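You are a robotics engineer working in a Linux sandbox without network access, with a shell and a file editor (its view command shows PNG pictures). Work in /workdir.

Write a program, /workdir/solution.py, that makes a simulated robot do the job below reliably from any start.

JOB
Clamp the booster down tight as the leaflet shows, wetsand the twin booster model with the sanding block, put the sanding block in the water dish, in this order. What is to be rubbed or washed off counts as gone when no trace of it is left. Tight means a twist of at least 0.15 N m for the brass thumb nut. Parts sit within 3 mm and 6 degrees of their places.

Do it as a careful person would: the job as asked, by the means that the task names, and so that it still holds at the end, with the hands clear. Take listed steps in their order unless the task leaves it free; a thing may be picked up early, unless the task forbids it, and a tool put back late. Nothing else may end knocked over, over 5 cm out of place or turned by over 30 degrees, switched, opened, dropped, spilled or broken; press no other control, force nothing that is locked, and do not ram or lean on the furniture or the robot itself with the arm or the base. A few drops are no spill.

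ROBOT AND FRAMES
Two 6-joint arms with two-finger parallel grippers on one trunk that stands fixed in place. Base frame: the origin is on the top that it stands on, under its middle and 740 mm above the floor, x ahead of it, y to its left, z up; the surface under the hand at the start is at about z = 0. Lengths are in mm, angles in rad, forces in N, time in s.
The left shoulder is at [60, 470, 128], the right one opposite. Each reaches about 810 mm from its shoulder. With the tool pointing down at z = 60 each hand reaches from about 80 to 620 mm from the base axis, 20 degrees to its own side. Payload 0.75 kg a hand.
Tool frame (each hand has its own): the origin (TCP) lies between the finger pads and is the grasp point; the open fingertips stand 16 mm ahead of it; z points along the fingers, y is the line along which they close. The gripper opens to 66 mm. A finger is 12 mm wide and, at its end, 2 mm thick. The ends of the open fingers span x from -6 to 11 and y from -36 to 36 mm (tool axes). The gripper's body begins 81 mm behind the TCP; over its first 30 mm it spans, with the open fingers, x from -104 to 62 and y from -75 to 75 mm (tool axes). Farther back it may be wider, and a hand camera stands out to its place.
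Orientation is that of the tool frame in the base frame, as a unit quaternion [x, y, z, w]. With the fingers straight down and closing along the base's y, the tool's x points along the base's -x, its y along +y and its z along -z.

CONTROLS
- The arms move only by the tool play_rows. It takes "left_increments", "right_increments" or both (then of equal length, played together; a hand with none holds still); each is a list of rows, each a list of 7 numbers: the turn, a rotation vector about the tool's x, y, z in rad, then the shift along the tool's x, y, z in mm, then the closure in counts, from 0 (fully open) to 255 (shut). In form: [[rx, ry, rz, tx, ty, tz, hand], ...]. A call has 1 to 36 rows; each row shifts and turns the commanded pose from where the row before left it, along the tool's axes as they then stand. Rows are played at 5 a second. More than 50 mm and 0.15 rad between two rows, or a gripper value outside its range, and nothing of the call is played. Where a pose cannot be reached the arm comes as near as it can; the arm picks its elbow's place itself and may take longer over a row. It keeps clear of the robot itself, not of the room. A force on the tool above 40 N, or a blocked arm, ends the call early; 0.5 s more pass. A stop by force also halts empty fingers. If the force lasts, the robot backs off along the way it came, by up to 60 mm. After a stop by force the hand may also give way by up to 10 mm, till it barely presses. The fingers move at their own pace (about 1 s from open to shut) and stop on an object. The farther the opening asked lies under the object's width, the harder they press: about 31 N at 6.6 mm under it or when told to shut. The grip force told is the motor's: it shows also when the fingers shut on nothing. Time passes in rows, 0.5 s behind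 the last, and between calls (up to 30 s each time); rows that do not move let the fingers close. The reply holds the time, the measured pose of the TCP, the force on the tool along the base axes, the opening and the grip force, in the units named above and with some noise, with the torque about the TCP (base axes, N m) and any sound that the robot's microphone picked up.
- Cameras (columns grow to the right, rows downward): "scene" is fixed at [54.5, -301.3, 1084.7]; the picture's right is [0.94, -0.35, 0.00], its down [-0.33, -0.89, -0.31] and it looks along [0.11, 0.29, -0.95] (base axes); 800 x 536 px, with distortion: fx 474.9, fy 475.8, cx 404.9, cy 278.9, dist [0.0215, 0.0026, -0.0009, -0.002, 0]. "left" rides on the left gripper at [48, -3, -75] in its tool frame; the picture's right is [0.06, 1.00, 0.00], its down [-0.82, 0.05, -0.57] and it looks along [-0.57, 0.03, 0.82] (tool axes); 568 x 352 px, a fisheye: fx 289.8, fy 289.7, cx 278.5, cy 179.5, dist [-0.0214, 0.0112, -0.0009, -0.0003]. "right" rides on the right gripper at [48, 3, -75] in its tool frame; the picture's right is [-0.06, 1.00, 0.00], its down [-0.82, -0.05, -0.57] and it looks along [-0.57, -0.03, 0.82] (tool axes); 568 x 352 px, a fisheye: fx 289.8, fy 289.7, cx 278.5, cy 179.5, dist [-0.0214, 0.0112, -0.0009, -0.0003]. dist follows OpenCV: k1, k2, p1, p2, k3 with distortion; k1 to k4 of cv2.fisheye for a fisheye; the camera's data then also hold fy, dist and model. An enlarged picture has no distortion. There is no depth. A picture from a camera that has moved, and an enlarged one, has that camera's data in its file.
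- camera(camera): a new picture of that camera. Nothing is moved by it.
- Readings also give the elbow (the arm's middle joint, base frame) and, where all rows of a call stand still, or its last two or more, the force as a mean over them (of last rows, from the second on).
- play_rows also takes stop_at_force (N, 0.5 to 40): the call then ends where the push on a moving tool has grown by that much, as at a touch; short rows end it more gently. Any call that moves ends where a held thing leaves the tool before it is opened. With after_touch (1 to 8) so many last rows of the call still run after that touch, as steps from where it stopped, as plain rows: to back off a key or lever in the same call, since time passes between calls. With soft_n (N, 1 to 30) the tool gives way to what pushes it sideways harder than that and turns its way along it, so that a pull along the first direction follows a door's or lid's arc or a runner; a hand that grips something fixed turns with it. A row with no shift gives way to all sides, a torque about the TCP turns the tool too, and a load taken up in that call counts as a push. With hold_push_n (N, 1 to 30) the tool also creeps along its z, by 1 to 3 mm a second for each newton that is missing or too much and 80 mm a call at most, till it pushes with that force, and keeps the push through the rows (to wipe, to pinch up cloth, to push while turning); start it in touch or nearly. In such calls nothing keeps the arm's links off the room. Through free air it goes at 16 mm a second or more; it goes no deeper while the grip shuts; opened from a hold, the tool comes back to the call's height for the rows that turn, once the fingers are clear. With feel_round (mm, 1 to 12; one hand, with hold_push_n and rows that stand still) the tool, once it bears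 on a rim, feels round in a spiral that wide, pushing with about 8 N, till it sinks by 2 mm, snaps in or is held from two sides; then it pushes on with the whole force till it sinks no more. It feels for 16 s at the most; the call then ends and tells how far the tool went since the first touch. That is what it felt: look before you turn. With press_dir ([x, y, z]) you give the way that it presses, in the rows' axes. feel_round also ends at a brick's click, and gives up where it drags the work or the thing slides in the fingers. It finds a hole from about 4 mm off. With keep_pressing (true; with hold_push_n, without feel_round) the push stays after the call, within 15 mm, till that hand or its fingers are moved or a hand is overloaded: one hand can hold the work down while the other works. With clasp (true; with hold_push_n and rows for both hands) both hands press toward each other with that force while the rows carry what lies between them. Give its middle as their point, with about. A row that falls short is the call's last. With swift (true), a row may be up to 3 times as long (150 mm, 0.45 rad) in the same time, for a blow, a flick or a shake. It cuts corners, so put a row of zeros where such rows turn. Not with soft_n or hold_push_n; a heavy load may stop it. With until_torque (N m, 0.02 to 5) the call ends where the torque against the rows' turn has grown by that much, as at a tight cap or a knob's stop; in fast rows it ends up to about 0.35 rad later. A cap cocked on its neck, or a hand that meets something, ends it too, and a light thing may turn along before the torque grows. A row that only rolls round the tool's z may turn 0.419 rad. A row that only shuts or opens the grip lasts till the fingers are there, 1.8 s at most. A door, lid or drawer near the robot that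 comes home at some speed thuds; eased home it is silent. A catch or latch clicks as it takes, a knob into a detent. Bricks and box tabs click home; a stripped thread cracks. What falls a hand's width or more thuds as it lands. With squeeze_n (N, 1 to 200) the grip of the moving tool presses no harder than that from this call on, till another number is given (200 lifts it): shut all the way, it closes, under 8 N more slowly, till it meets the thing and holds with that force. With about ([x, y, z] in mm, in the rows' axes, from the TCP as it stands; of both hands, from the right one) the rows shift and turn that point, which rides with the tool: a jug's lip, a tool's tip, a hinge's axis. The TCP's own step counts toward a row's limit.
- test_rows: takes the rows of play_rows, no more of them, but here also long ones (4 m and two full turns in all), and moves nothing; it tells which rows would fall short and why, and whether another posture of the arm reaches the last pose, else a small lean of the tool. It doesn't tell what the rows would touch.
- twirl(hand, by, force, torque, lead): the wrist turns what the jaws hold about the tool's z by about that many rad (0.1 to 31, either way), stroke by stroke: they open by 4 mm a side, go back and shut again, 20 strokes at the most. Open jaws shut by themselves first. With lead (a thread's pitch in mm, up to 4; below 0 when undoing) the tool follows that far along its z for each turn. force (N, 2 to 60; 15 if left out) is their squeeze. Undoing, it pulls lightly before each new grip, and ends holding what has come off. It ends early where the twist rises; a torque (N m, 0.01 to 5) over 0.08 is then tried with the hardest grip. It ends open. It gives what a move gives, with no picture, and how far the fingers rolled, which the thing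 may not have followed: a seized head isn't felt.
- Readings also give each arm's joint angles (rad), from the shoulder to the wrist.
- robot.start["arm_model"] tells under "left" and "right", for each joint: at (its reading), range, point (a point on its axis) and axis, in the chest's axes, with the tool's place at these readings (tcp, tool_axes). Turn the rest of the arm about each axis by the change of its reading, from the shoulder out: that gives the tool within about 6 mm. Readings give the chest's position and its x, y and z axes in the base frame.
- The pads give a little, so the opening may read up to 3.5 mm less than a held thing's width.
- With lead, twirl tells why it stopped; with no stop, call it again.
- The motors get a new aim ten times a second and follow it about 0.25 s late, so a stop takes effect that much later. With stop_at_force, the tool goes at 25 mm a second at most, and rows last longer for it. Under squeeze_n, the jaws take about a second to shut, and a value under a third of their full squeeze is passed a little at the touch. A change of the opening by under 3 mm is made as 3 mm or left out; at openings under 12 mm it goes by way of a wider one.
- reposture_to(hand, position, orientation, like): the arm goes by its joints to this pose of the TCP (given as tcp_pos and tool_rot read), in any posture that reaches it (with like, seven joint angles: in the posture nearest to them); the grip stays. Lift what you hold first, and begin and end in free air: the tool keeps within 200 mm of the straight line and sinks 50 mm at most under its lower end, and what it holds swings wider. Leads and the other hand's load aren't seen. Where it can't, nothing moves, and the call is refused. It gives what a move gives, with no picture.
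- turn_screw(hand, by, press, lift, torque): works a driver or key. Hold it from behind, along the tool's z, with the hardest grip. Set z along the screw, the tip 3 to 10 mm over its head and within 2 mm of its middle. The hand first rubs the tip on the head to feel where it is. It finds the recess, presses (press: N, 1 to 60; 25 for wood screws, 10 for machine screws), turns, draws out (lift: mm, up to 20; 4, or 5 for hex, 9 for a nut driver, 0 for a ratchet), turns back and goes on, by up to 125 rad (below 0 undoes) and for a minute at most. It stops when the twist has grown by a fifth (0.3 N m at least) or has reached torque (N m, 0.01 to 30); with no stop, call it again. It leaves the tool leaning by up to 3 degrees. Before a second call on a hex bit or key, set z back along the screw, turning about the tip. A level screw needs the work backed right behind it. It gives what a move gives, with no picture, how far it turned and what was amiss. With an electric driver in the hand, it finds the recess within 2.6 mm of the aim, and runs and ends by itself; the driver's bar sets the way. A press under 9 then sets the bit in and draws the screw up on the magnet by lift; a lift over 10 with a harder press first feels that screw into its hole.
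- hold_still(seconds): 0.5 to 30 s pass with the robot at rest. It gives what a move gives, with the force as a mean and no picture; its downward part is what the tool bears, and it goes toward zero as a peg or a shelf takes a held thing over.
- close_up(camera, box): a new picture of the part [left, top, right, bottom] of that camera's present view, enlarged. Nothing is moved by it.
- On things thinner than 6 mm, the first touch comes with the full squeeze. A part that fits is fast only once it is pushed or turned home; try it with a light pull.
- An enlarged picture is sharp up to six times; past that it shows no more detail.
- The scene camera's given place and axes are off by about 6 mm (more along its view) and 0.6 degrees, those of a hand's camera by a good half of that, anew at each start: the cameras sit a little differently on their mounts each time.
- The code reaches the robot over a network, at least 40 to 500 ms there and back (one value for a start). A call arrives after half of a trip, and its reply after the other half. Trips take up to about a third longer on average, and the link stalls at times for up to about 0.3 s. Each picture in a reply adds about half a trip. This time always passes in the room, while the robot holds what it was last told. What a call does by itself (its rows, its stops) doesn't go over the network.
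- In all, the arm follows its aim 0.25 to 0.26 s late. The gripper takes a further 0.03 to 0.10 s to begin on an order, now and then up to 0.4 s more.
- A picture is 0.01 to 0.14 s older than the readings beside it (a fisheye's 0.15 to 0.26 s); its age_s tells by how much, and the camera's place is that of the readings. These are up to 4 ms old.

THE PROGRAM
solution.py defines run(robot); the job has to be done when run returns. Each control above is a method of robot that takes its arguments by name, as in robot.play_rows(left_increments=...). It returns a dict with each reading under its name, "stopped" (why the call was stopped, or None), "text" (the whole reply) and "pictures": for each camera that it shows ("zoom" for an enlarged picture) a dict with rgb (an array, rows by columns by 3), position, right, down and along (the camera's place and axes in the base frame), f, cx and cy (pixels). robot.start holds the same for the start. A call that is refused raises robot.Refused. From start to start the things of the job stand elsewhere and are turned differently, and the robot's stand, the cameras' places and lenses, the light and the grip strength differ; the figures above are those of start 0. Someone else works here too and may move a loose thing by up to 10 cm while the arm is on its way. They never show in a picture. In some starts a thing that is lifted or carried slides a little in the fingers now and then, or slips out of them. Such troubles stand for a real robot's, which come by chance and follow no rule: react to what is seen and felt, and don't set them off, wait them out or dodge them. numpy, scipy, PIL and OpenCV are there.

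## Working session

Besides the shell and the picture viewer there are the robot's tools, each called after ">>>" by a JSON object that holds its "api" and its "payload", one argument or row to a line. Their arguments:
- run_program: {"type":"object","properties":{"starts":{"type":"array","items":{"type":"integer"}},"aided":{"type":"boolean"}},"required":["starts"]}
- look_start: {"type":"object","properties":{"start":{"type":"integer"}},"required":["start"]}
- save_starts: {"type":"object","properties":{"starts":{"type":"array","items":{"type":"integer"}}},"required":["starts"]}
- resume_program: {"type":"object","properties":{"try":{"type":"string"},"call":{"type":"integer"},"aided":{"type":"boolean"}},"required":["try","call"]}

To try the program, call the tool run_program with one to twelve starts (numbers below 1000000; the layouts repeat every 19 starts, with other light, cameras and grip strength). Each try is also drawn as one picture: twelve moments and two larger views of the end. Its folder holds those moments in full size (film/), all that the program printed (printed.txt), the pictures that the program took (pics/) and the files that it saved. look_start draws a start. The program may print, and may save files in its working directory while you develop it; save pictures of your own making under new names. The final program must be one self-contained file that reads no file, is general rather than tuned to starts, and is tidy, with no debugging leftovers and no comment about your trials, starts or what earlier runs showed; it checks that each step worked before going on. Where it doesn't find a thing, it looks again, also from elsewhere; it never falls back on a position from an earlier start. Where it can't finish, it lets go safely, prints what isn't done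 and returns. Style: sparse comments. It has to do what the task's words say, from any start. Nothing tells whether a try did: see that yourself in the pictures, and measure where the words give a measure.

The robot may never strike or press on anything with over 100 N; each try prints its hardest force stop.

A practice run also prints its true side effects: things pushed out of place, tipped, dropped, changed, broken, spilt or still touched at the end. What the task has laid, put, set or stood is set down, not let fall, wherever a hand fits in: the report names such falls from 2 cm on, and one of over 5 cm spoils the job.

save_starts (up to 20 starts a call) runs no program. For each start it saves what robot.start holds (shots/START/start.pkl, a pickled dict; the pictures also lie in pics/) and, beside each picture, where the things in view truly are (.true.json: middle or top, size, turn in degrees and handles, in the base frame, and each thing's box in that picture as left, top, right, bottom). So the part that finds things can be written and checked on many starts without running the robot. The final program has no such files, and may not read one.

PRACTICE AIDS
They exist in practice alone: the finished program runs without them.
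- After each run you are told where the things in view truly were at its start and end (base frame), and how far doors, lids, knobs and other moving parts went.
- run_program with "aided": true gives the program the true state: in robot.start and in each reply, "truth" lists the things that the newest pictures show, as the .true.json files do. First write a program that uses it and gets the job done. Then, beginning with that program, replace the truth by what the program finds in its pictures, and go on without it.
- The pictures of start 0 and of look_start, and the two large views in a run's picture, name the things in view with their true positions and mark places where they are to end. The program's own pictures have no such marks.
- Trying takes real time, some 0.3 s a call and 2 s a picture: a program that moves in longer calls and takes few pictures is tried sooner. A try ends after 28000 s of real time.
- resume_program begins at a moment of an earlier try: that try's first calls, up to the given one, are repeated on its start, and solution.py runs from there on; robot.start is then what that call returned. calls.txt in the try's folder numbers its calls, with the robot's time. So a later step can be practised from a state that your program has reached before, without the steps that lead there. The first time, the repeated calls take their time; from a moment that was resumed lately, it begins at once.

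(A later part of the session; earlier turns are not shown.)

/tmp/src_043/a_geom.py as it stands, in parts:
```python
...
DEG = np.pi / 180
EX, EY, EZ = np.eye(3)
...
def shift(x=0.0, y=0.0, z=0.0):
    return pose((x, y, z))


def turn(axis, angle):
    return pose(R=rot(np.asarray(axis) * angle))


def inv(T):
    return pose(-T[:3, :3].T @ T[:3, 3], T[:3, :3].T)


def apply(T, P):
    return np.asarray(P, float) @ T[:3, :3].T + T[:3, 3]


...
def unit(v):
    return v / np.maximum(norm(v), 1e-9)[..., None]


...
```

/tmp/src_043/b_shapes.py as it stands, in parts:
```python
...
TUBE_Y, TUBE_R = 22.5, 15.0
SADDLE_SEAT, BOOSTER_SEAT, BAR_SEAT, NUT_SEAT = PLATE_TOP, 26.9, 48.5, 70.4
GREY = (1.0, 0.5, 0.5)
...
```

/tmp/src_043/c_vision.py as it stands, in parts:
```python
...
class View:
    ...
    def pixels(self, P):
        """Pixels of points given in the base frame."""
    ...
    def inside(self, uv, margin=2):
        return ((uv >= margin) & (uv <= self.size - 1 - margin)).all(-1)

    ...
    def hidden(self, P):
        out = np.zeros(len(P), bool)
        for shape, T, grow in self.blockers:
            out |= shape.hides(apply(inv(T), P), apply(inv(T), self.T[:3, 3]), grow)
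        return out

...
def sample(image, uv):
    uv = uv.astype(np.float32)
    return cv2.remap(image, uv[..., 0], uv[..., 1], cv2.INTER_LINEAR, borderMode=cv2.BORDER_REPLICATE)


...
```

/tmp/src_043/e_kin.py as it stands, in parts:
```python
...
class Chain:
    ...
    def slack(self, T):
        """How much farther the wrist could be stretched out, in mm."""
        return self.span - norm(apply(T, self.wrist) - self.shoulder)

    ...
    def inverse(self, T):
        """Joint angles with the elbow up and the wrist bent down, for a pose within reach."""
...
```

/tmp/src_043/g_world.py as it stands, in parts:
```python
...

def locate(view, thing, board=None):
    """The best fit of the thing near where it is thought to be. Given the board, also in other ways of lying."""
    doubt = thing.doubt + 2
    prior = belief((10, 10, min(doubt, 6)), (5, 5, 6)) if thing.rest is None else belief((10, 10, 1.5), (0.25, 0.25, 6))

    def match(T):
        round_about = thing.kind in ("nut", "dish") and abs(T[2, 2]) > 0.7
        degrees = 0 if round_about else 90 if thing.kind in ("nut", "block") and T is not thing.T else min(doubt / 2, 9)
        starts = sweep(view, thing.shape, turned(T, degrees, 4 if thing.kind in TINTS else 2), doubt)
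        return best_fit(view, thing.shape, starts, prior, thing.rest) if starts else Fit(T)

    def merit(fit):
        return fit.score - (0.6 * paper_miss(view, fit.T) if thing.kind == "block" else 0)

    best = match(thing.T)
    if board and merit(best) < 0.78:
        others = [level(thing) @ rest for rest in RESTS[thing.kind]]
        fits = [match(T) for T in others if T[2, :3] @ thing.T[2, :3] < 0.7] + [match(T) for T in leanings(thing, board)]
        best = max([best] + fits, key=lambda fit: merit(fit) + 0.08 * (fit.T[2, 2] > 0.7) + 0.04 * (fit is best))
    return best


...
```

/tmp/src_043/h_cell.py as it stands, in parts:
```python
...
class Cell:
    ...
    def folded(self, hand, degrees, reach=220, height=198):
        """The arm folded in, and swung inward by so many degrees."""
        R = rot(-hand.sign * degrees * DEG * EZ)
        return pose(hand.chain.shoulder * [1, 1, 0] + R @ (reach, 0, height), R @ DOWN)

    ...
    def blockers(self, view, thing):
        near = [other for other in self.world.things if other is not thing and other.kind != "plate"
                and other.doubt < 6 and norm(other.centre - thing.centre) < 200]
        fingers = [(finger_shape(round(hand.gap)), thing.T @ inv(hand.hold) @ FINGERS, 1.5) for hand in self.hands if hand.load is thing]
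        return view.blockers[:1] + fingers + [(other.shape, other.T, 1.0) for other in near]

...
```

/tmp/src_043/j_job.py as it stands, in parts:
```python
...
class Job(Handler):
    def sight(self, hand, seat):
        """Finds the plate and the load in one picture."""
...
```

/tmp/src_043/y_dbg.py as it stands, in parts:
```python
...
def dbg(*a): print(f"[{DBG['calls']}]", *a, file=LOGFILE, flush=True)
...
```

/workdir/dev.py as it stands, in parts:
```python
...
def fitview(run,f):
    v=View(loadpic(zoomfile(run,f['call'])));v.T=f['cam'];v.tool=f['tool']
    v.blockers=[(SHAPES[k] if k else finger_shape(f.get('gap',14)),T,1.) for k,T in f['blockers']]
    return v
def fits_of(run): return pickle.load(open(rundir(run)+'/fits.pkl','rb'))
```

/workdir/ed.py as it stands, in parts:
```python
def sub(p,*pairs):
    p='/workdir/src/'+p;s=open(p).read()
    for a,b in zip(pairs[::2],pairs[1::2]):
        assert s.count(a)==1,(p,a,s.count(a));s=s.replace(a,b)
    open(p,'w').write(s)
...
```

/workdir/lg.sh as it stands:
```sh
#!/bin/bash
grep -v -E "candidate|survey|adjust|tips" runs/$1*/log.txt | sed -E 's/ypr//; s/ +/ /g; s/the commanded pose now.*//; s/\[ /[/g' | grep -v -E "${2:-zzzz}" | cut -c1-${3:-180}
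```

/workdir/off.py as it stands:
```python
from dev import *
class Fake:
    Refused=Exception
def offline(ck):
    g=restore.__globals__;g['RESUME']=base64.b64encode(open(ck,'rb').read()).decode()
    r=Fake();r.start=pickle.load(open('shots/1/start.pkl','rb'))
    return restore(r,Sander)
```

View /workdir/v/held.png

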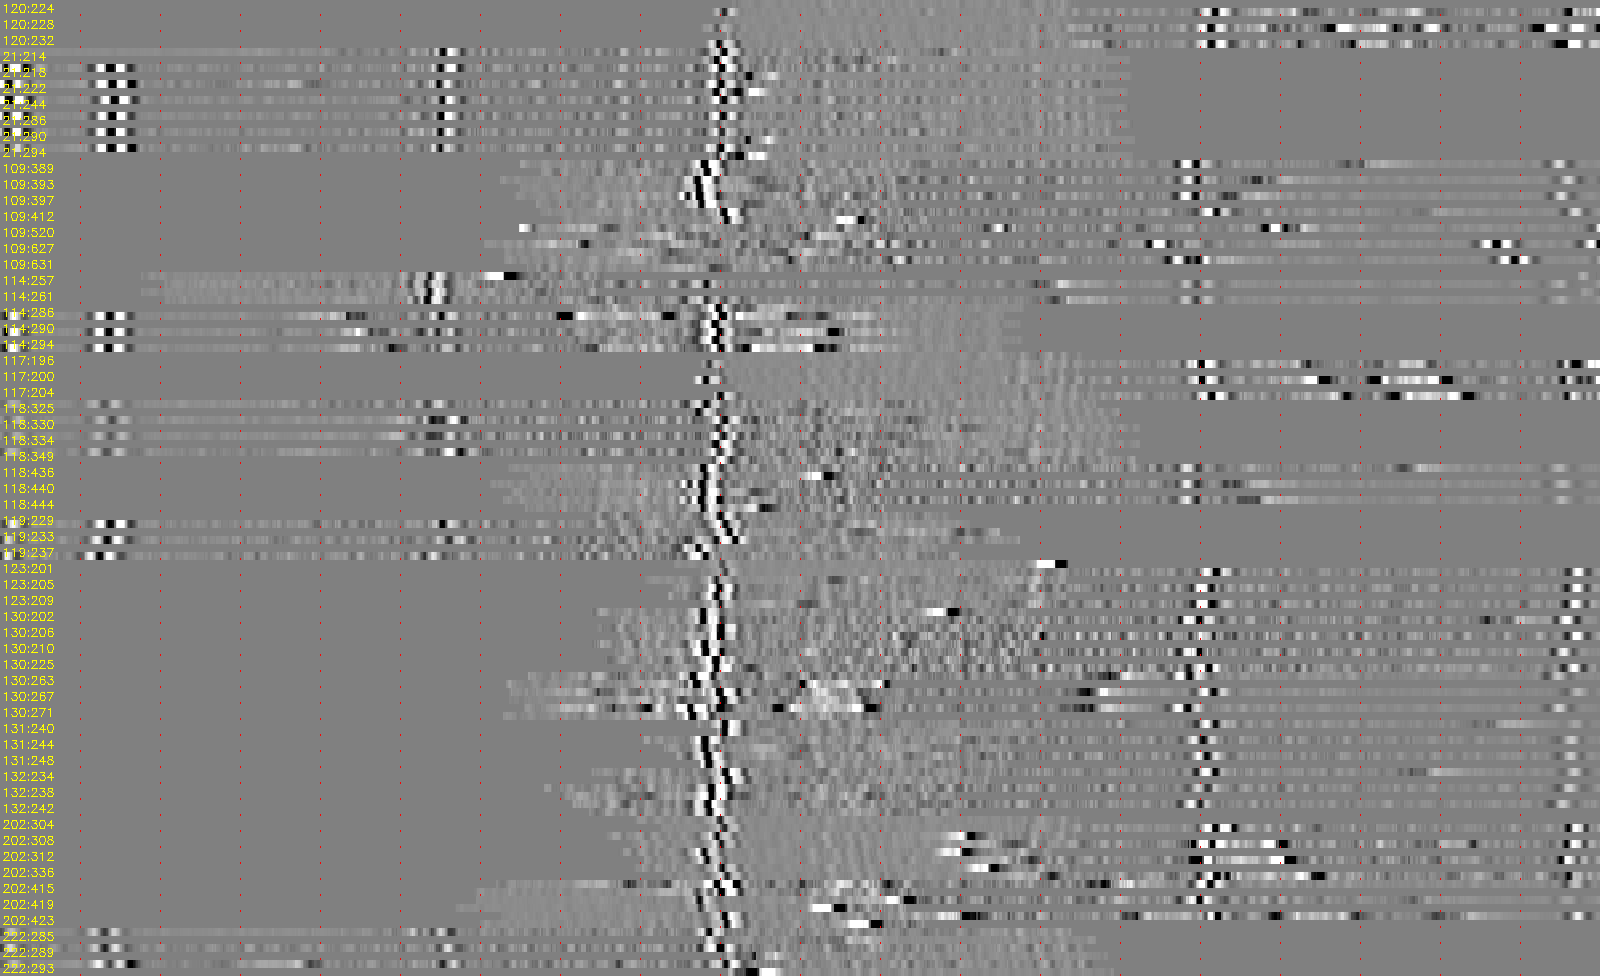

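View /workdir/v/free.png

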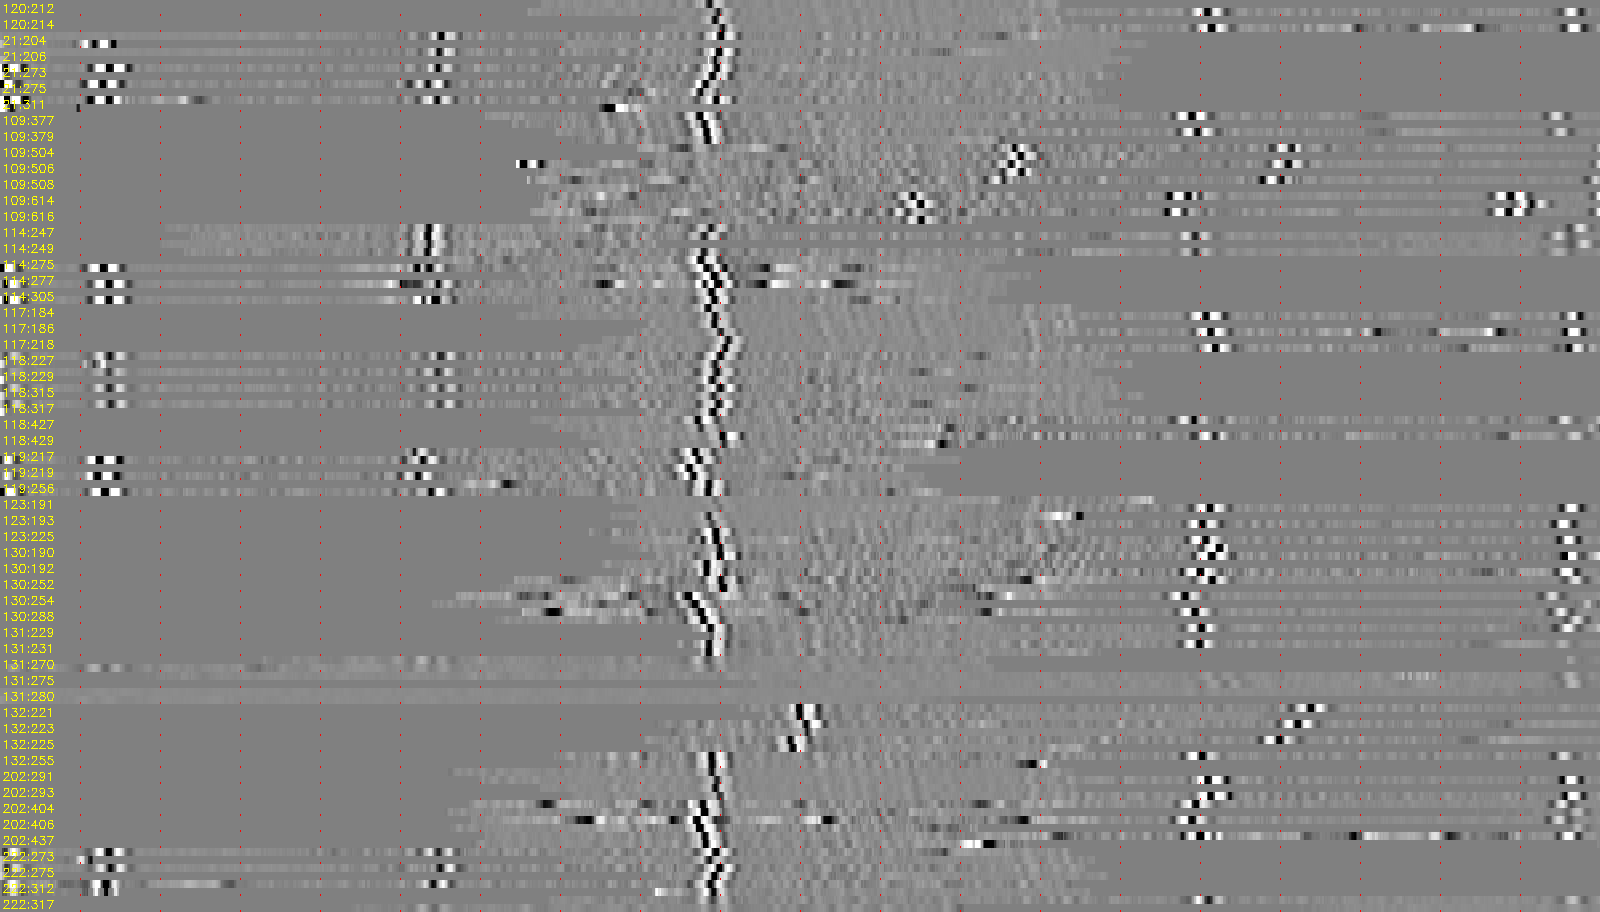

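```bash
cd /workdir && cat src/a_geom.py | sed -n 1,75p; python - <<'E'
from ed import sub, block
sub('g_world.py','''def locate(view, thing, board=None):''','''def tube_tops(booster, xs, angles):
    """Points on top of the two tubes, by tube, angle and x."""
    x, angle = np.meshgrid(xs, angles)
    return apply(booster, [np.stack([x, y + TUBE_R * np.sin(angle), TUBE_R * (1 + np.cos(angle))], -1) for y in (TUBE_Y, -TUBE_Y)])


def unrolled(view, tops):
    """The log brightness at such points, and which of them are in sight."""
    uv, grey = view.pixels(tops), view.rgb.mean(2).astype(np.float32)
    seen = view.inside(uv) & ~view.hidden(tops.reshape(-1, 3)).reshape(tops.shape[:-1])
    return np.log([sample(grey, strip) + 10 for strip in uv]), seen


def by_seams(view, booster, ways=(1, -1)):
    """The booster's pose slid along its axis, and turned end for end if need be, till its seams match the picture."""
    xs, slides = np.arange(-104, 104, 0.2), np.arange(-18, 18, 0.2)
    tops = tube_tops(booster, xs, np.linspace(-0.6, 0.6, 15))
    strips, seen = unrolled(view, tops)
    lines = np.median(ndimage.gaussian_filter1d(strips, 2, order=2) * seen, axis=1)
    power = ndimage.gaussian_filter1d(lines ** 2, 5) + 3e-8
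    clarity = np.log(power / ndimage.median_filter(power, (1, 120))).clip(0, 4) - 1
    clarity = (clarity * seen.mean(1) * (unit(view.T[:3, 3] - tops[:, 7]) @ booster[:3, 2]).clip(0)).sum(0)
    clarity = ndimage.gaussian_filter1d(clarity, 4)
    scores = np.array([np.interp(slides[:, None] + way * SEAMS, xs, clarity).sum(1) - (slides / 14) ** 2 + way / 2 for way in ways])
    i, k = np.unravel_index(scores.argmax(), scores.shape)
    dbg('seams', ways[i], slides[k].round(1), scores.max().round(1), 'next', np.where((np.abs(slides - slides[k]) < 4) & (np.arange(len(ways)) == i)[:, None], -9, scores).max().round(1))  #dbg
    return booster @ shift(slides[k]) @ turn(EZ, np.arccos(ways[i])) if scores.max() > 2 else booster


def locate(view, thing, board=None):''')
sub('b_shapes.py','''SADDLE_SEAT,''','''SEAMS = np.array([-86.8, -46.0, -11.0, 50.0, 96.3])
SADDLE_SEAT,''')
E
cat > t42.py <<'E'
from dev import *
for run in sorted(glob.glob('runs/043_*')+glob.glob('runs/041_*')):
    run=os.path.basename(run);out=[]
    for f in fits_of(run):
        if f['kind']=='booster' and f['score']>.4:
            v=fitview(run,f);v.blockers=v.blockers[:1]
            said=[];by_seams.__globals__['dbg']=lambda *a:said.append(a)
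            T=by_seams(v,f['T']);a=said[0]
            h=(inv(f['tool'])@T)[0,3]
            out.append(f"{f['call']}{'h' if f['gap']<32 else ''}:{'F' if a[1]<0 else ''}{a[2]}({a[3]}/{a[5]})"+(f"[{h:.1f}]" if f['gap']<32 else f"<{T[0,3]:.1f},{T[1,3]:.1f}>"))
    print(run[9:],' '.join(out))
E
time python t42.py
```

```text
"""Assembles the sanding cradle, wet-sands the twin booster and leaves the block in the water dish."""
import contextlib
import functools
import itertools

import cv2
import numpy as np
from scipy import ndimage
from scipy.optimize import least_squares
from scipy.spatial import ConvexHull
from scipy.spatial.transform import Rotation

DEG = np.pi / 180
EX, EY, EZ = np.eye(3)


# ---------------------------------------------------------------- poses (4 x 4, mm)

def rot(vec):
    return Rotation.from_rotvec(np.array(vec, float)).as_matrix()


def rotvec(R):
    return Rotation.from_matrix(R[:3, :3]).as_rotvec()


def pose(p=(0, 0, 0), R=None):
    T = np.eye(4)
    T[:3, 3] = p
    if R is not None:
        T[:3, :3] = R
    return T


def shift(x=0.0, y=0.0, z=0.0):
    return pose((x, y, z))


def turn(axis, angle):
    return pose(R=rot(np.asarray(axis) * angle))


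def inv(T):
    return pose(-T[:3, :3].T @ T[:3, 3], T[:3, :3].T)


def apply(T, P):
    return np.asarray(P, float) @ T[:3, :3].T + T[:3, 3]


def norm(v):
    return np.linalg.norm(v, axis=-1)


def unit(v):
    return v / np.maximum(norm(v), 1e-9)[..., None]


def moved(T, d):
    return pose(T[:3, 3] + d, T[:3, :3])


def nudged(T, x):
    """T shifted by x[:3] and turned about its own origin by x[3:], both in the outer axes."""
    return pose(T[:3, 3] + x[:3], rot(x[3:]) @ T[:3, :3])


def offset(T, origin):
    return np.r_[T[:3, 3] - origin[:3, 3], rotvec(T[:3, :3] @ origin[:3, :3].T)]


def between(A, B, count):
    """Evenly spaced poses from A (left out) to B."""
    return [nudged(A, offset(B, A) * k / count) for k in range(1, count + 1)]

120 212:0.4(7.9/-0.7)<427.6,98.0> 214:0.8(6.1/-0.6)<428.8,97.9> 224h:1.2(2.4/-1.2)[30.8] 228h:0.6(1.4/-0.5)[31.2] 232h:0.6(4.1/-0.7)[30.7] 244:1.4(6.5/-0.8)<285.1,-226.8>
21 204:1.0(4.5/-0.4)<380.5,249.1> 206:0.8(5.3/-1.6)<380.1,249.5> 214h:1.4(4.3/-1.2)[22.5] 218h:2.0(6.1/0.2)[22.9] 222h:1.2(6.5/1.3)[22.2] 244h:1.6(4.4/-0.8)[22.6] 273:0.6(8.2/-1.7)<360.3,175.0> 275:-0.8(6.6/-0.8)<360.5,174.7> 286h:1.4(4.9/-0.8)[21.6] 290h:1.6(4.3/0.2)[21.7] 294h:1.6(6.1/0.8)[21.8] 311:0.2(5.1/0.1)<265.6,-1.5>
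109 377:-1.4(8.3/-0.6)<429.1,198.5> 379:-0.6(7.7/-0.8)<427.9,198.6> 389h:-1.0(7.4/-0.7)[23.8] 393h:-1.4(5.4/-1.1)[23.3] 397h:-1.2(5.7/-1.3)[23.3] 412h:1.6(7.0/0.3)[23.7] 504:F15.6(5.6/1.4)<313.1,100.1> 506:F15.4(7.9/3.9)<313.3,100.2> 508:F13.2(1.5/0.9)<327.7,99.5> 520h:F14.0(2.1/1.5)[8.7] 614:F2.6(8.0/1.4)<308.9,98.3> 616:F1.8(4.1/1.4)<308.9,97.9> 627h:F-1.0(2.3/0.6)[19.5] 631h:F1.8(2.5/0.3)[18.8]
114 247:-0.4(10.0/3.2)<433.8,177.4> 249:-0.6(5.8/1.1)<433.8,178.0> 257h:-0.6(3.1/0.5)[-15.4] 261h:-0.4(5.0/2.8)[-15.6] 275:-0.8(6.3/-1.0)<380.9,36.2> 277:0.4(5.5/-0.8)<380.6,36.7> 286h:1.0(5.0/-0.6)[39.4] 290h:0.4(4.8/-0.9)[39.0] 294h:0.8(3.2/-1.3)[39.3] 305:0.2(9.9/-0.3)<327.7,-138.0>
115 
117 184:-0.0(9.2/-0.3)<428.1,97.2> 186:0.8(7.6/-0.2)<428.2,96.3> 196h:-0.0(2.9/-1.1)[33.0] 200h:-0.6(4.5/-1.1)[33.2] 204h:1.4(4.1/-0.9)[32.8] 218:1.4(8.2/-0.5)<314.9,-122.8>
118 227:0.6(7.4/-0.7)<375.9,248.6> 229:0.4(5.2/-1.4)<375.8,248.8> 315:0.8(5.6/-2.1)<376.1,256.3> 317:0.8(6.0/-1.6)<375.6,256.3> 325h:-0.6(3.5/-1.2)[23.1] 330h:1.2(3.4/-1.1)[22.4] 334h:0.8(3.7/-1.0)[22.3] 349h:1.4(3.9/-0.9)[23.4] 427:-1.2(5.8/-0.8)<285.4,150.8> 429:1.2(5.3/0.2)<285.5,150.1> 436h:-1.0(4.5/0.5)[20.6] 440h:-1.2(4.0/-1.2)[20.5] 444h:-1.2(3.6/-0.9)[20.5]
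119 217:-1.4(9.9/0.5)<413.3,185.0> 219:-2.0(8.7/-0.1)<413.3,185.0> 229h:1.2(7.0/-0.3)[36.8] 233h:1.8(5.7/-0.4)[36.2] 237h:-1.2(5.1/-0.4)[36.5] 256:-0.2(9.1/1.6)<294.6,-62.1>
123 191:0.4(4.5/0.6)<423.0,207.0> 193:-0.4(7.0/0.7)<423.4,206.9> 201h:1.4(5.4/-0.1)[36.3] 205h:0.4(6.8/-1.3)[36.5] 209h:0.4(6.4/-0.6)[36.6] 225:-0.0(9.3/0.8)<321.2,-86.8>
130 190:0.8(10.9/2.0)<421.3,199.8> 192:-0.6(8.2/-0.7)<421.5,199.4> 202h:-0.8(7.2/1.0)[39.5] 206h:0.6(6.5/-1.6)[40.1] 210h:-1.0(7.0/-1.1)[39.7] 225h:0.4(7.7/-0.5)[39.3] 252:1.0(6.6/-0.8)<334.9,46.9> 254:-2.4(5.6/-0.4)<334.6,46.3> 263h:-2.0(5.5/-1.2)[24.6] 267h:1.0(4.5/0.2)[24.6] 271h:-2.0(3.8/-1.0)[24.1] 288:-1.0(8.2/-0.3)<284.9,-73.2>
131 229:0.2(8.2/-1.1)<435.6,206.3> 231:-0.4(8.2/0.4)<435.6,206.6> 240h:1.6(6.9/-0.0)[37.7] 244h:-0.8(7.1/-1.0)[37.6] 248h:-0.0(7.2/-0.8)[37.1] 265:1.4(7.2/0.1)<324.1,-47.6> 270:-1.2(1.6/-2.6)<322.3,-47.0> 275:0.4(-0.5/-2.4)<329.4,-45.3> 280:-1.4(-2.4/-2.6)<322.8,-44.9>
132 221:12.0(6.1/1.8)<427.4,197.3> 223:12.0(4.5/-0.4)<429.8,198.2> 225:9.8(5.7/1.6)<430.4,199.2> 234h:1.4(7.2/-0.5)[30.0] 238h:-0.0(6.3/-1.6)[28.8] 242h:-0.6(6.5/-1.4)[29.6] 255:-0.2(7.7/-0.4)<312.4,-54.5>
202 291:0.2(8.8/0.1)<418.6,204.9> 293:0.6(8.4/0.5)<418.9,204.8> 304h:1.2(6.9/-0.3)[30.2] 308h:0.4(5.5/1.2)[30.4] 312h:-0.6(7.2/0.9)[29.9] 336h:1.2(4.7/-1.0)[30.3] 404:-0.8(8.2/-0.5)<331.4,-4.2> 406:-1.2(6.8/-1.0)<331.5,-3.9> 415h:1.2(4.8/-1.1)[23.9] 419h:-1.0(3.9/0.9)[23.7] 423h:1.6(5.6/0.8)[24.1] 437:-0.6(7.8/-1.0)<272.2,-121.5>
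222 273:-0.0(8.3/0.1)<416.7,254.9> 275:0.8(7.7/-1.5)<416.1,255.1> 285h:-0.0(5.2/-0.7)[23.5] 289h:1.2(4.1/-0.5)[22.3] 293h:3.0(5.2/0.8)[23.8] 312:-0.0(7.8/-1.1)<305.1,6.8> 317:-0.0(4.4/-2.0)<303.5,5.4>
real	0m6.065s
user	0m9.654s
sys	0m0.491s
```

```bash
cd /workdir && ./lg.sh 043_start131 "rose|opened|resynced" 260 | awk -F'[][]' '$2>=152 && $2<=215' | head -30; ./lg.sh 043_start114 "rose|opened|resynced" 200 | awk -F'[][]' '$2>=149 && $2<=215' | head -12;  ./lg.sh 043_start202 "rose|opened|resynced" 200 | awk -F'[][]' '$2>=114 && $2<=200' | head -8; ./lg.sh 043_start109 "rose|opened|resynced" 200 | awk -F'[][]' '$2>=244 && $2<=350' | head -8; cat > t43.py <<'E'
from off import *
j=offline('runs/043_start202/ck_114.pkl')
for h in j.hands:
    h.error*=0
    print(h.side,h.chain.span,h.chain.range.round(2).tolist())
    for where,spin in (((45,460,260),170),((45,420,240),165),((45,430,230),160)):
        T=j.folded(h,*where)@turn(EZ,h.sign*spin*DEG);print(where,h.chain.slack(T).round(),h.chain.inverse(T))
E
python t43.py
```

```text
[152] fit saddle 0.85/0.82 seat [1.6 -0.2 2.3 -0. -0.6 -0.3]
[152] CHECKPOINT fitting a saddle t 294.6 cpu 35
[152] direct saddle left 0 2.353004964843713
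[160] fit saddle 0.91/1.00 [196.7 357.2 0. ] [155.7 -0.1 0.5] moved [-2.9 0.3 -0.2]
[162] fit saddle 0.90/1.00 [196.7 357.4 0.1] [155.6 -0. 0.4] moved [-0.1 0.2 0.1]
[164] settle 0 [-0.6 0.3 -0.5 -0. -0.2 -0.2]
[165] l {'stop_at_force': 12} at [198.4 359.8 24.1] f [-1.9, -0.5, 2.8] gap 29.4 stopped in row 6 (left hand): the force on the tool changed by as much as was asked; 
[165] MISHAP fitting a saddle Mishap('the fingers met something beside the saddle') 
[188] direct saddle left 0 2.353004964843713
[194] fit saddle 0.91/1.00 [196.9 357.5 -0.1] [155.7 0. 0.5] moved [-2.8 0.6 -0.3]
[196] fit saddle 0.90/1.00 [196.5 357.5 0.3] [155.7 0. 0.4] moved [-0.4 -0. 0.3]
[198] settle 0 [0.2 0. -0.9 0.1 -0.2 0.1]
[199] l {'stop_at_force': 12} at [198.6 360. 24.7] f [0.8, -0.3, 3.5] gap 29.4 
[201] l {} at [198.5 360.3 24.3] f [-1.8, 0.3, 4.9] gap 29.0 stopped in row 3 (left hand): the force on the tool passed its limit at 45 N (the readings are from after the stop); the commanded pose is now the measured one
[202] shut 13.4 33.0 [0.8 -0.3 3.4]
[205] fit saddle 0.87/0.84 hold [1.1 0.1 3.1 0.1 0.5 -0. ]
[211] fit saddle 0.78/0.83 hold [1.1 0.1 3.3 0.1 0.3 -0. ]
[211] fit plate 0.74/0.23 [323.4 -47.3 9. ] [90.7 -0.5 -0.8] moved [0.5 -0.2 0.9]
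[213] fit saddle 0.77/0.83 hold [1.1 0. 3.3 0.1 0.3 -0. ]
[213] fit plate 0.75/0.24 [323.4 -47.3 9.1] [90.7 -0.5 -0.8] moved [0. 0. 0.1]
[149] fit saddle 0.85/0.81 seat [-0.6 0.8 0.5 0.7 -0.6 0.7]
[149] CHECKPOINT fitting a saddle t 251.1 cpu 35
[149] via saddle left 10 [100. 80. 0.] [0. 0. 0.]
[157] fit saddle 0.06/0.89 [62.7 323.9 3.3] [-0.3 -1.6 -2.8] moved [-16.6 8.5 2.2]
[157] MISHAP fitting a saddle Mishap('the saddle is not where it was seen') 
[177] via saddle left 0 [120. 80. 0.] [0. 0. 0.]
[183] fit saddle 0.94/1.00 [125.2 271.8 -2.5] [1. -0.9 0.6] moved [5.6 8.7 -3.6]
[185] fit saddle 0.90/1.00 [124.9 272.5 -3.3] [1. -0.5 0.7] moved [-0. 0.2 -3.3]
[188] settle 1 [0.5 -0.3 1.2 -0. 0.1 0.2]
[189] l {'stop_at_force': 12} at [125.1 270. 22.9] f [-0.1, -1.4, 3.3] gap 30.6 
[191] shut 13.6 32.8 [0.3 -0.7 0.1]
[194] fit saddle 0.86/0.86 hold [-0.4 0.1 2. -0.4 0.4 -0.1]
[114] direct saddle right 0 3.6312136956964345
[119] fit saddle 0.25/0.76 [304.8 27. 9.1] [81.8 4. 5.2] moved [-14.1 -19.5 1.9]
[119] MISHAP fitting a saddle Mishap('the saddle is not where it was seen') 
[183] direct saddle right 0 2.0000000000000036
[188] fit saddle 0.88/1.00 [249. 30.9 8.6] [82.2 0. 0.3] moved [1.9 -3. 1.2]
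[190] fit saddle 0.89/1.00 [248.9 31.1 8.7] [82.2 -0.8 0.3] moved [-0.2 0.1 0.3]
[192] settle 0 [0.9 -0.1 0.2 0.1 -0.1 -0.3]
[193] r {'stop_at_force': 12} at [251.4 30.8 32.7] f [0.6, 2.1, 2.8] gap 30.0 
[244] fit saddle 0.84/0.88 seat [0.2 -0.5 3.5 -0.4 0.1 -0.1]
[244] CHECKPOINT fitting a saddle t 471.3 cpu 89
[244] direct saddle left -10 4.73062105178768
[252] fit saddle 0.85/1.00 [268. 222.2 8.3] [89.6 0. 0.4] moved [-0.4 -2.2 1.1]
[254] fit saddle 0.02/1.00 [263.2 216.9 20. ] [89.6 6.1 5. ] moved [-5.1 -5.3 12. ]
[254] MISHAP fitting a saddle Mishap('the saddle is not where it was seen') 
[337] direct saddle left -10 4.73062105178768
[345] fit saddle 0.84/1.00 [266.4 135.3 7.9] [87.6 -0.1 0.5] moved [-0.8 -2.6 0.6]
left 605.8322265838688 [[-3.05, 3.05], [-1.82, 1.22], [0.03, 3.11], [-3.05, 3.05], [-1.83, 2.2], [-3.05, 3.05]]
(45, 460, 260) 39.0 [ 0.8  0.4  0.9 -0.   1.8 -3. ]
(45, 420, 240) 83.0 [ 0.8  0.2  1.3 -0.   1.7 -2.9]
(45, 430, 230) 81.0 [ 0.8  0.2  1.2 -0.   1.7 -2.8]
right 605.8754755895293 [[-3.05, 3.05], [-1.82, 1.22], [0.03, 3.11], [-3.05, 3.05], [-1.83, 2.2], [-3.05, 3.05]]
(45, 460, 260) 39.0 [ 0.8  0.4  0.9 -0.   1.8 -3. ]
(45, 420, 240) 83.0 [ 0.8  0.2  1.3 -0.   1.7 -2.9]
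(45, 430, 230) 81.0 [ 0.8  0.2  1.2 -0.   1.7 -2.8]
```

```bash
cd /workdir && for k in booster nut dish block; do echo $k; grep -h "candidate $k" runs/043_*/log.txt | awk '{n=NF; if ($(n-3)>0.4) printf "%s/%s ", $(n-3), $(n-2)}' | tr ' ' '\n' | sort -r | awk '{s=substr($1,1,3); c[s]++} END{for(k in c) printf "%s:%d ", k, c[k]; print ""}'; done; grep -h "candidate booster" runs/043_*/log.txt | awk '{n=NF; if ($(n-3)>0.38 && $(n-3)<0.62) print}' | cut -c1-110 | head -40
```

```text
booster
0.4:5 0.5:8 0.6:9 0.7:10 0.8:13 
nut
0.4:164 0.5:86 0.6:11 0.7:66 0.8:19 
dish
0.4:1 0.5:6 0.6:17 0.7:31 
block
0.4:61 0.5:16 0.6:28 0.7:14 0.8:21 0.9:10 
[75]   candidate booster [422. 241.  14.] ypr[88.9  0.6  2.1] 0.59 0.12 0.94 0.5
[75]   candidate booster [467.5 203.3  11.6] ypr[90.7 -1.3  1.8] 0.53 0.12 0.93 0.5
[273]   candidate booster [467.5 203.8  11.5] ypr[90.4 -0.9  1.9] 0.52 0.12 0.93 0.5
[433]   candidate booster [309.7 151.9  13.9] ypr[180.   -0.3  -4.6] 0.55 0.32 0.94 0.5
[79]   candidate booster [429.9 130.3   5.3] ypr[91.9 -3.4  1.8] 0.53 0.02 0.95 0.5
[177]   candidate booster [429.8 130.1   5.5] ypr[91.8 -3.2  1.8] 0.54 0.02 0.95 0.5
[371]   candidate booster [347.1 148.6   6.2] ypr[ 0.3 -0.9 -5.3] 0.48 0.04 0.94 0.5
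[246]   candidate booster [406.6  43.6  13. ] ypr[-0.7 -2.  -4.3] 0.48 0.12 0.94 0.5
[73]   candidate booster [414.1 266.2  13.2] ypr[-90.1  -0.1  -1.7] 0.5 0.03 0.95 0.5
[141]   candidate booster [414.3 267.   12.9] ypr[-90.8  -1.   -1.8] 0.49 0.03 0.95 0.5
[357]   candidate booster [269.5   3.9  10.7] ypr[ 0.7 -0.5  1.7] 0.5 0.06 0.78 0.5
[357]   candidate booster [272.3  48.   11.2] ypr[-177.8    1.9   -1.7] 0.43 0.08 0.95 0.5
[74]   candidate booster [409.  263.1  14.1] ypr[-88.9   0.6  -2.8] 0.6 0.22 0.95 0.5
[74]   candidate booster [453.1 265.5  12.2] ypr[-90.6  -1.3  -3.6] 0.42 0.33 0.94 0.5
```

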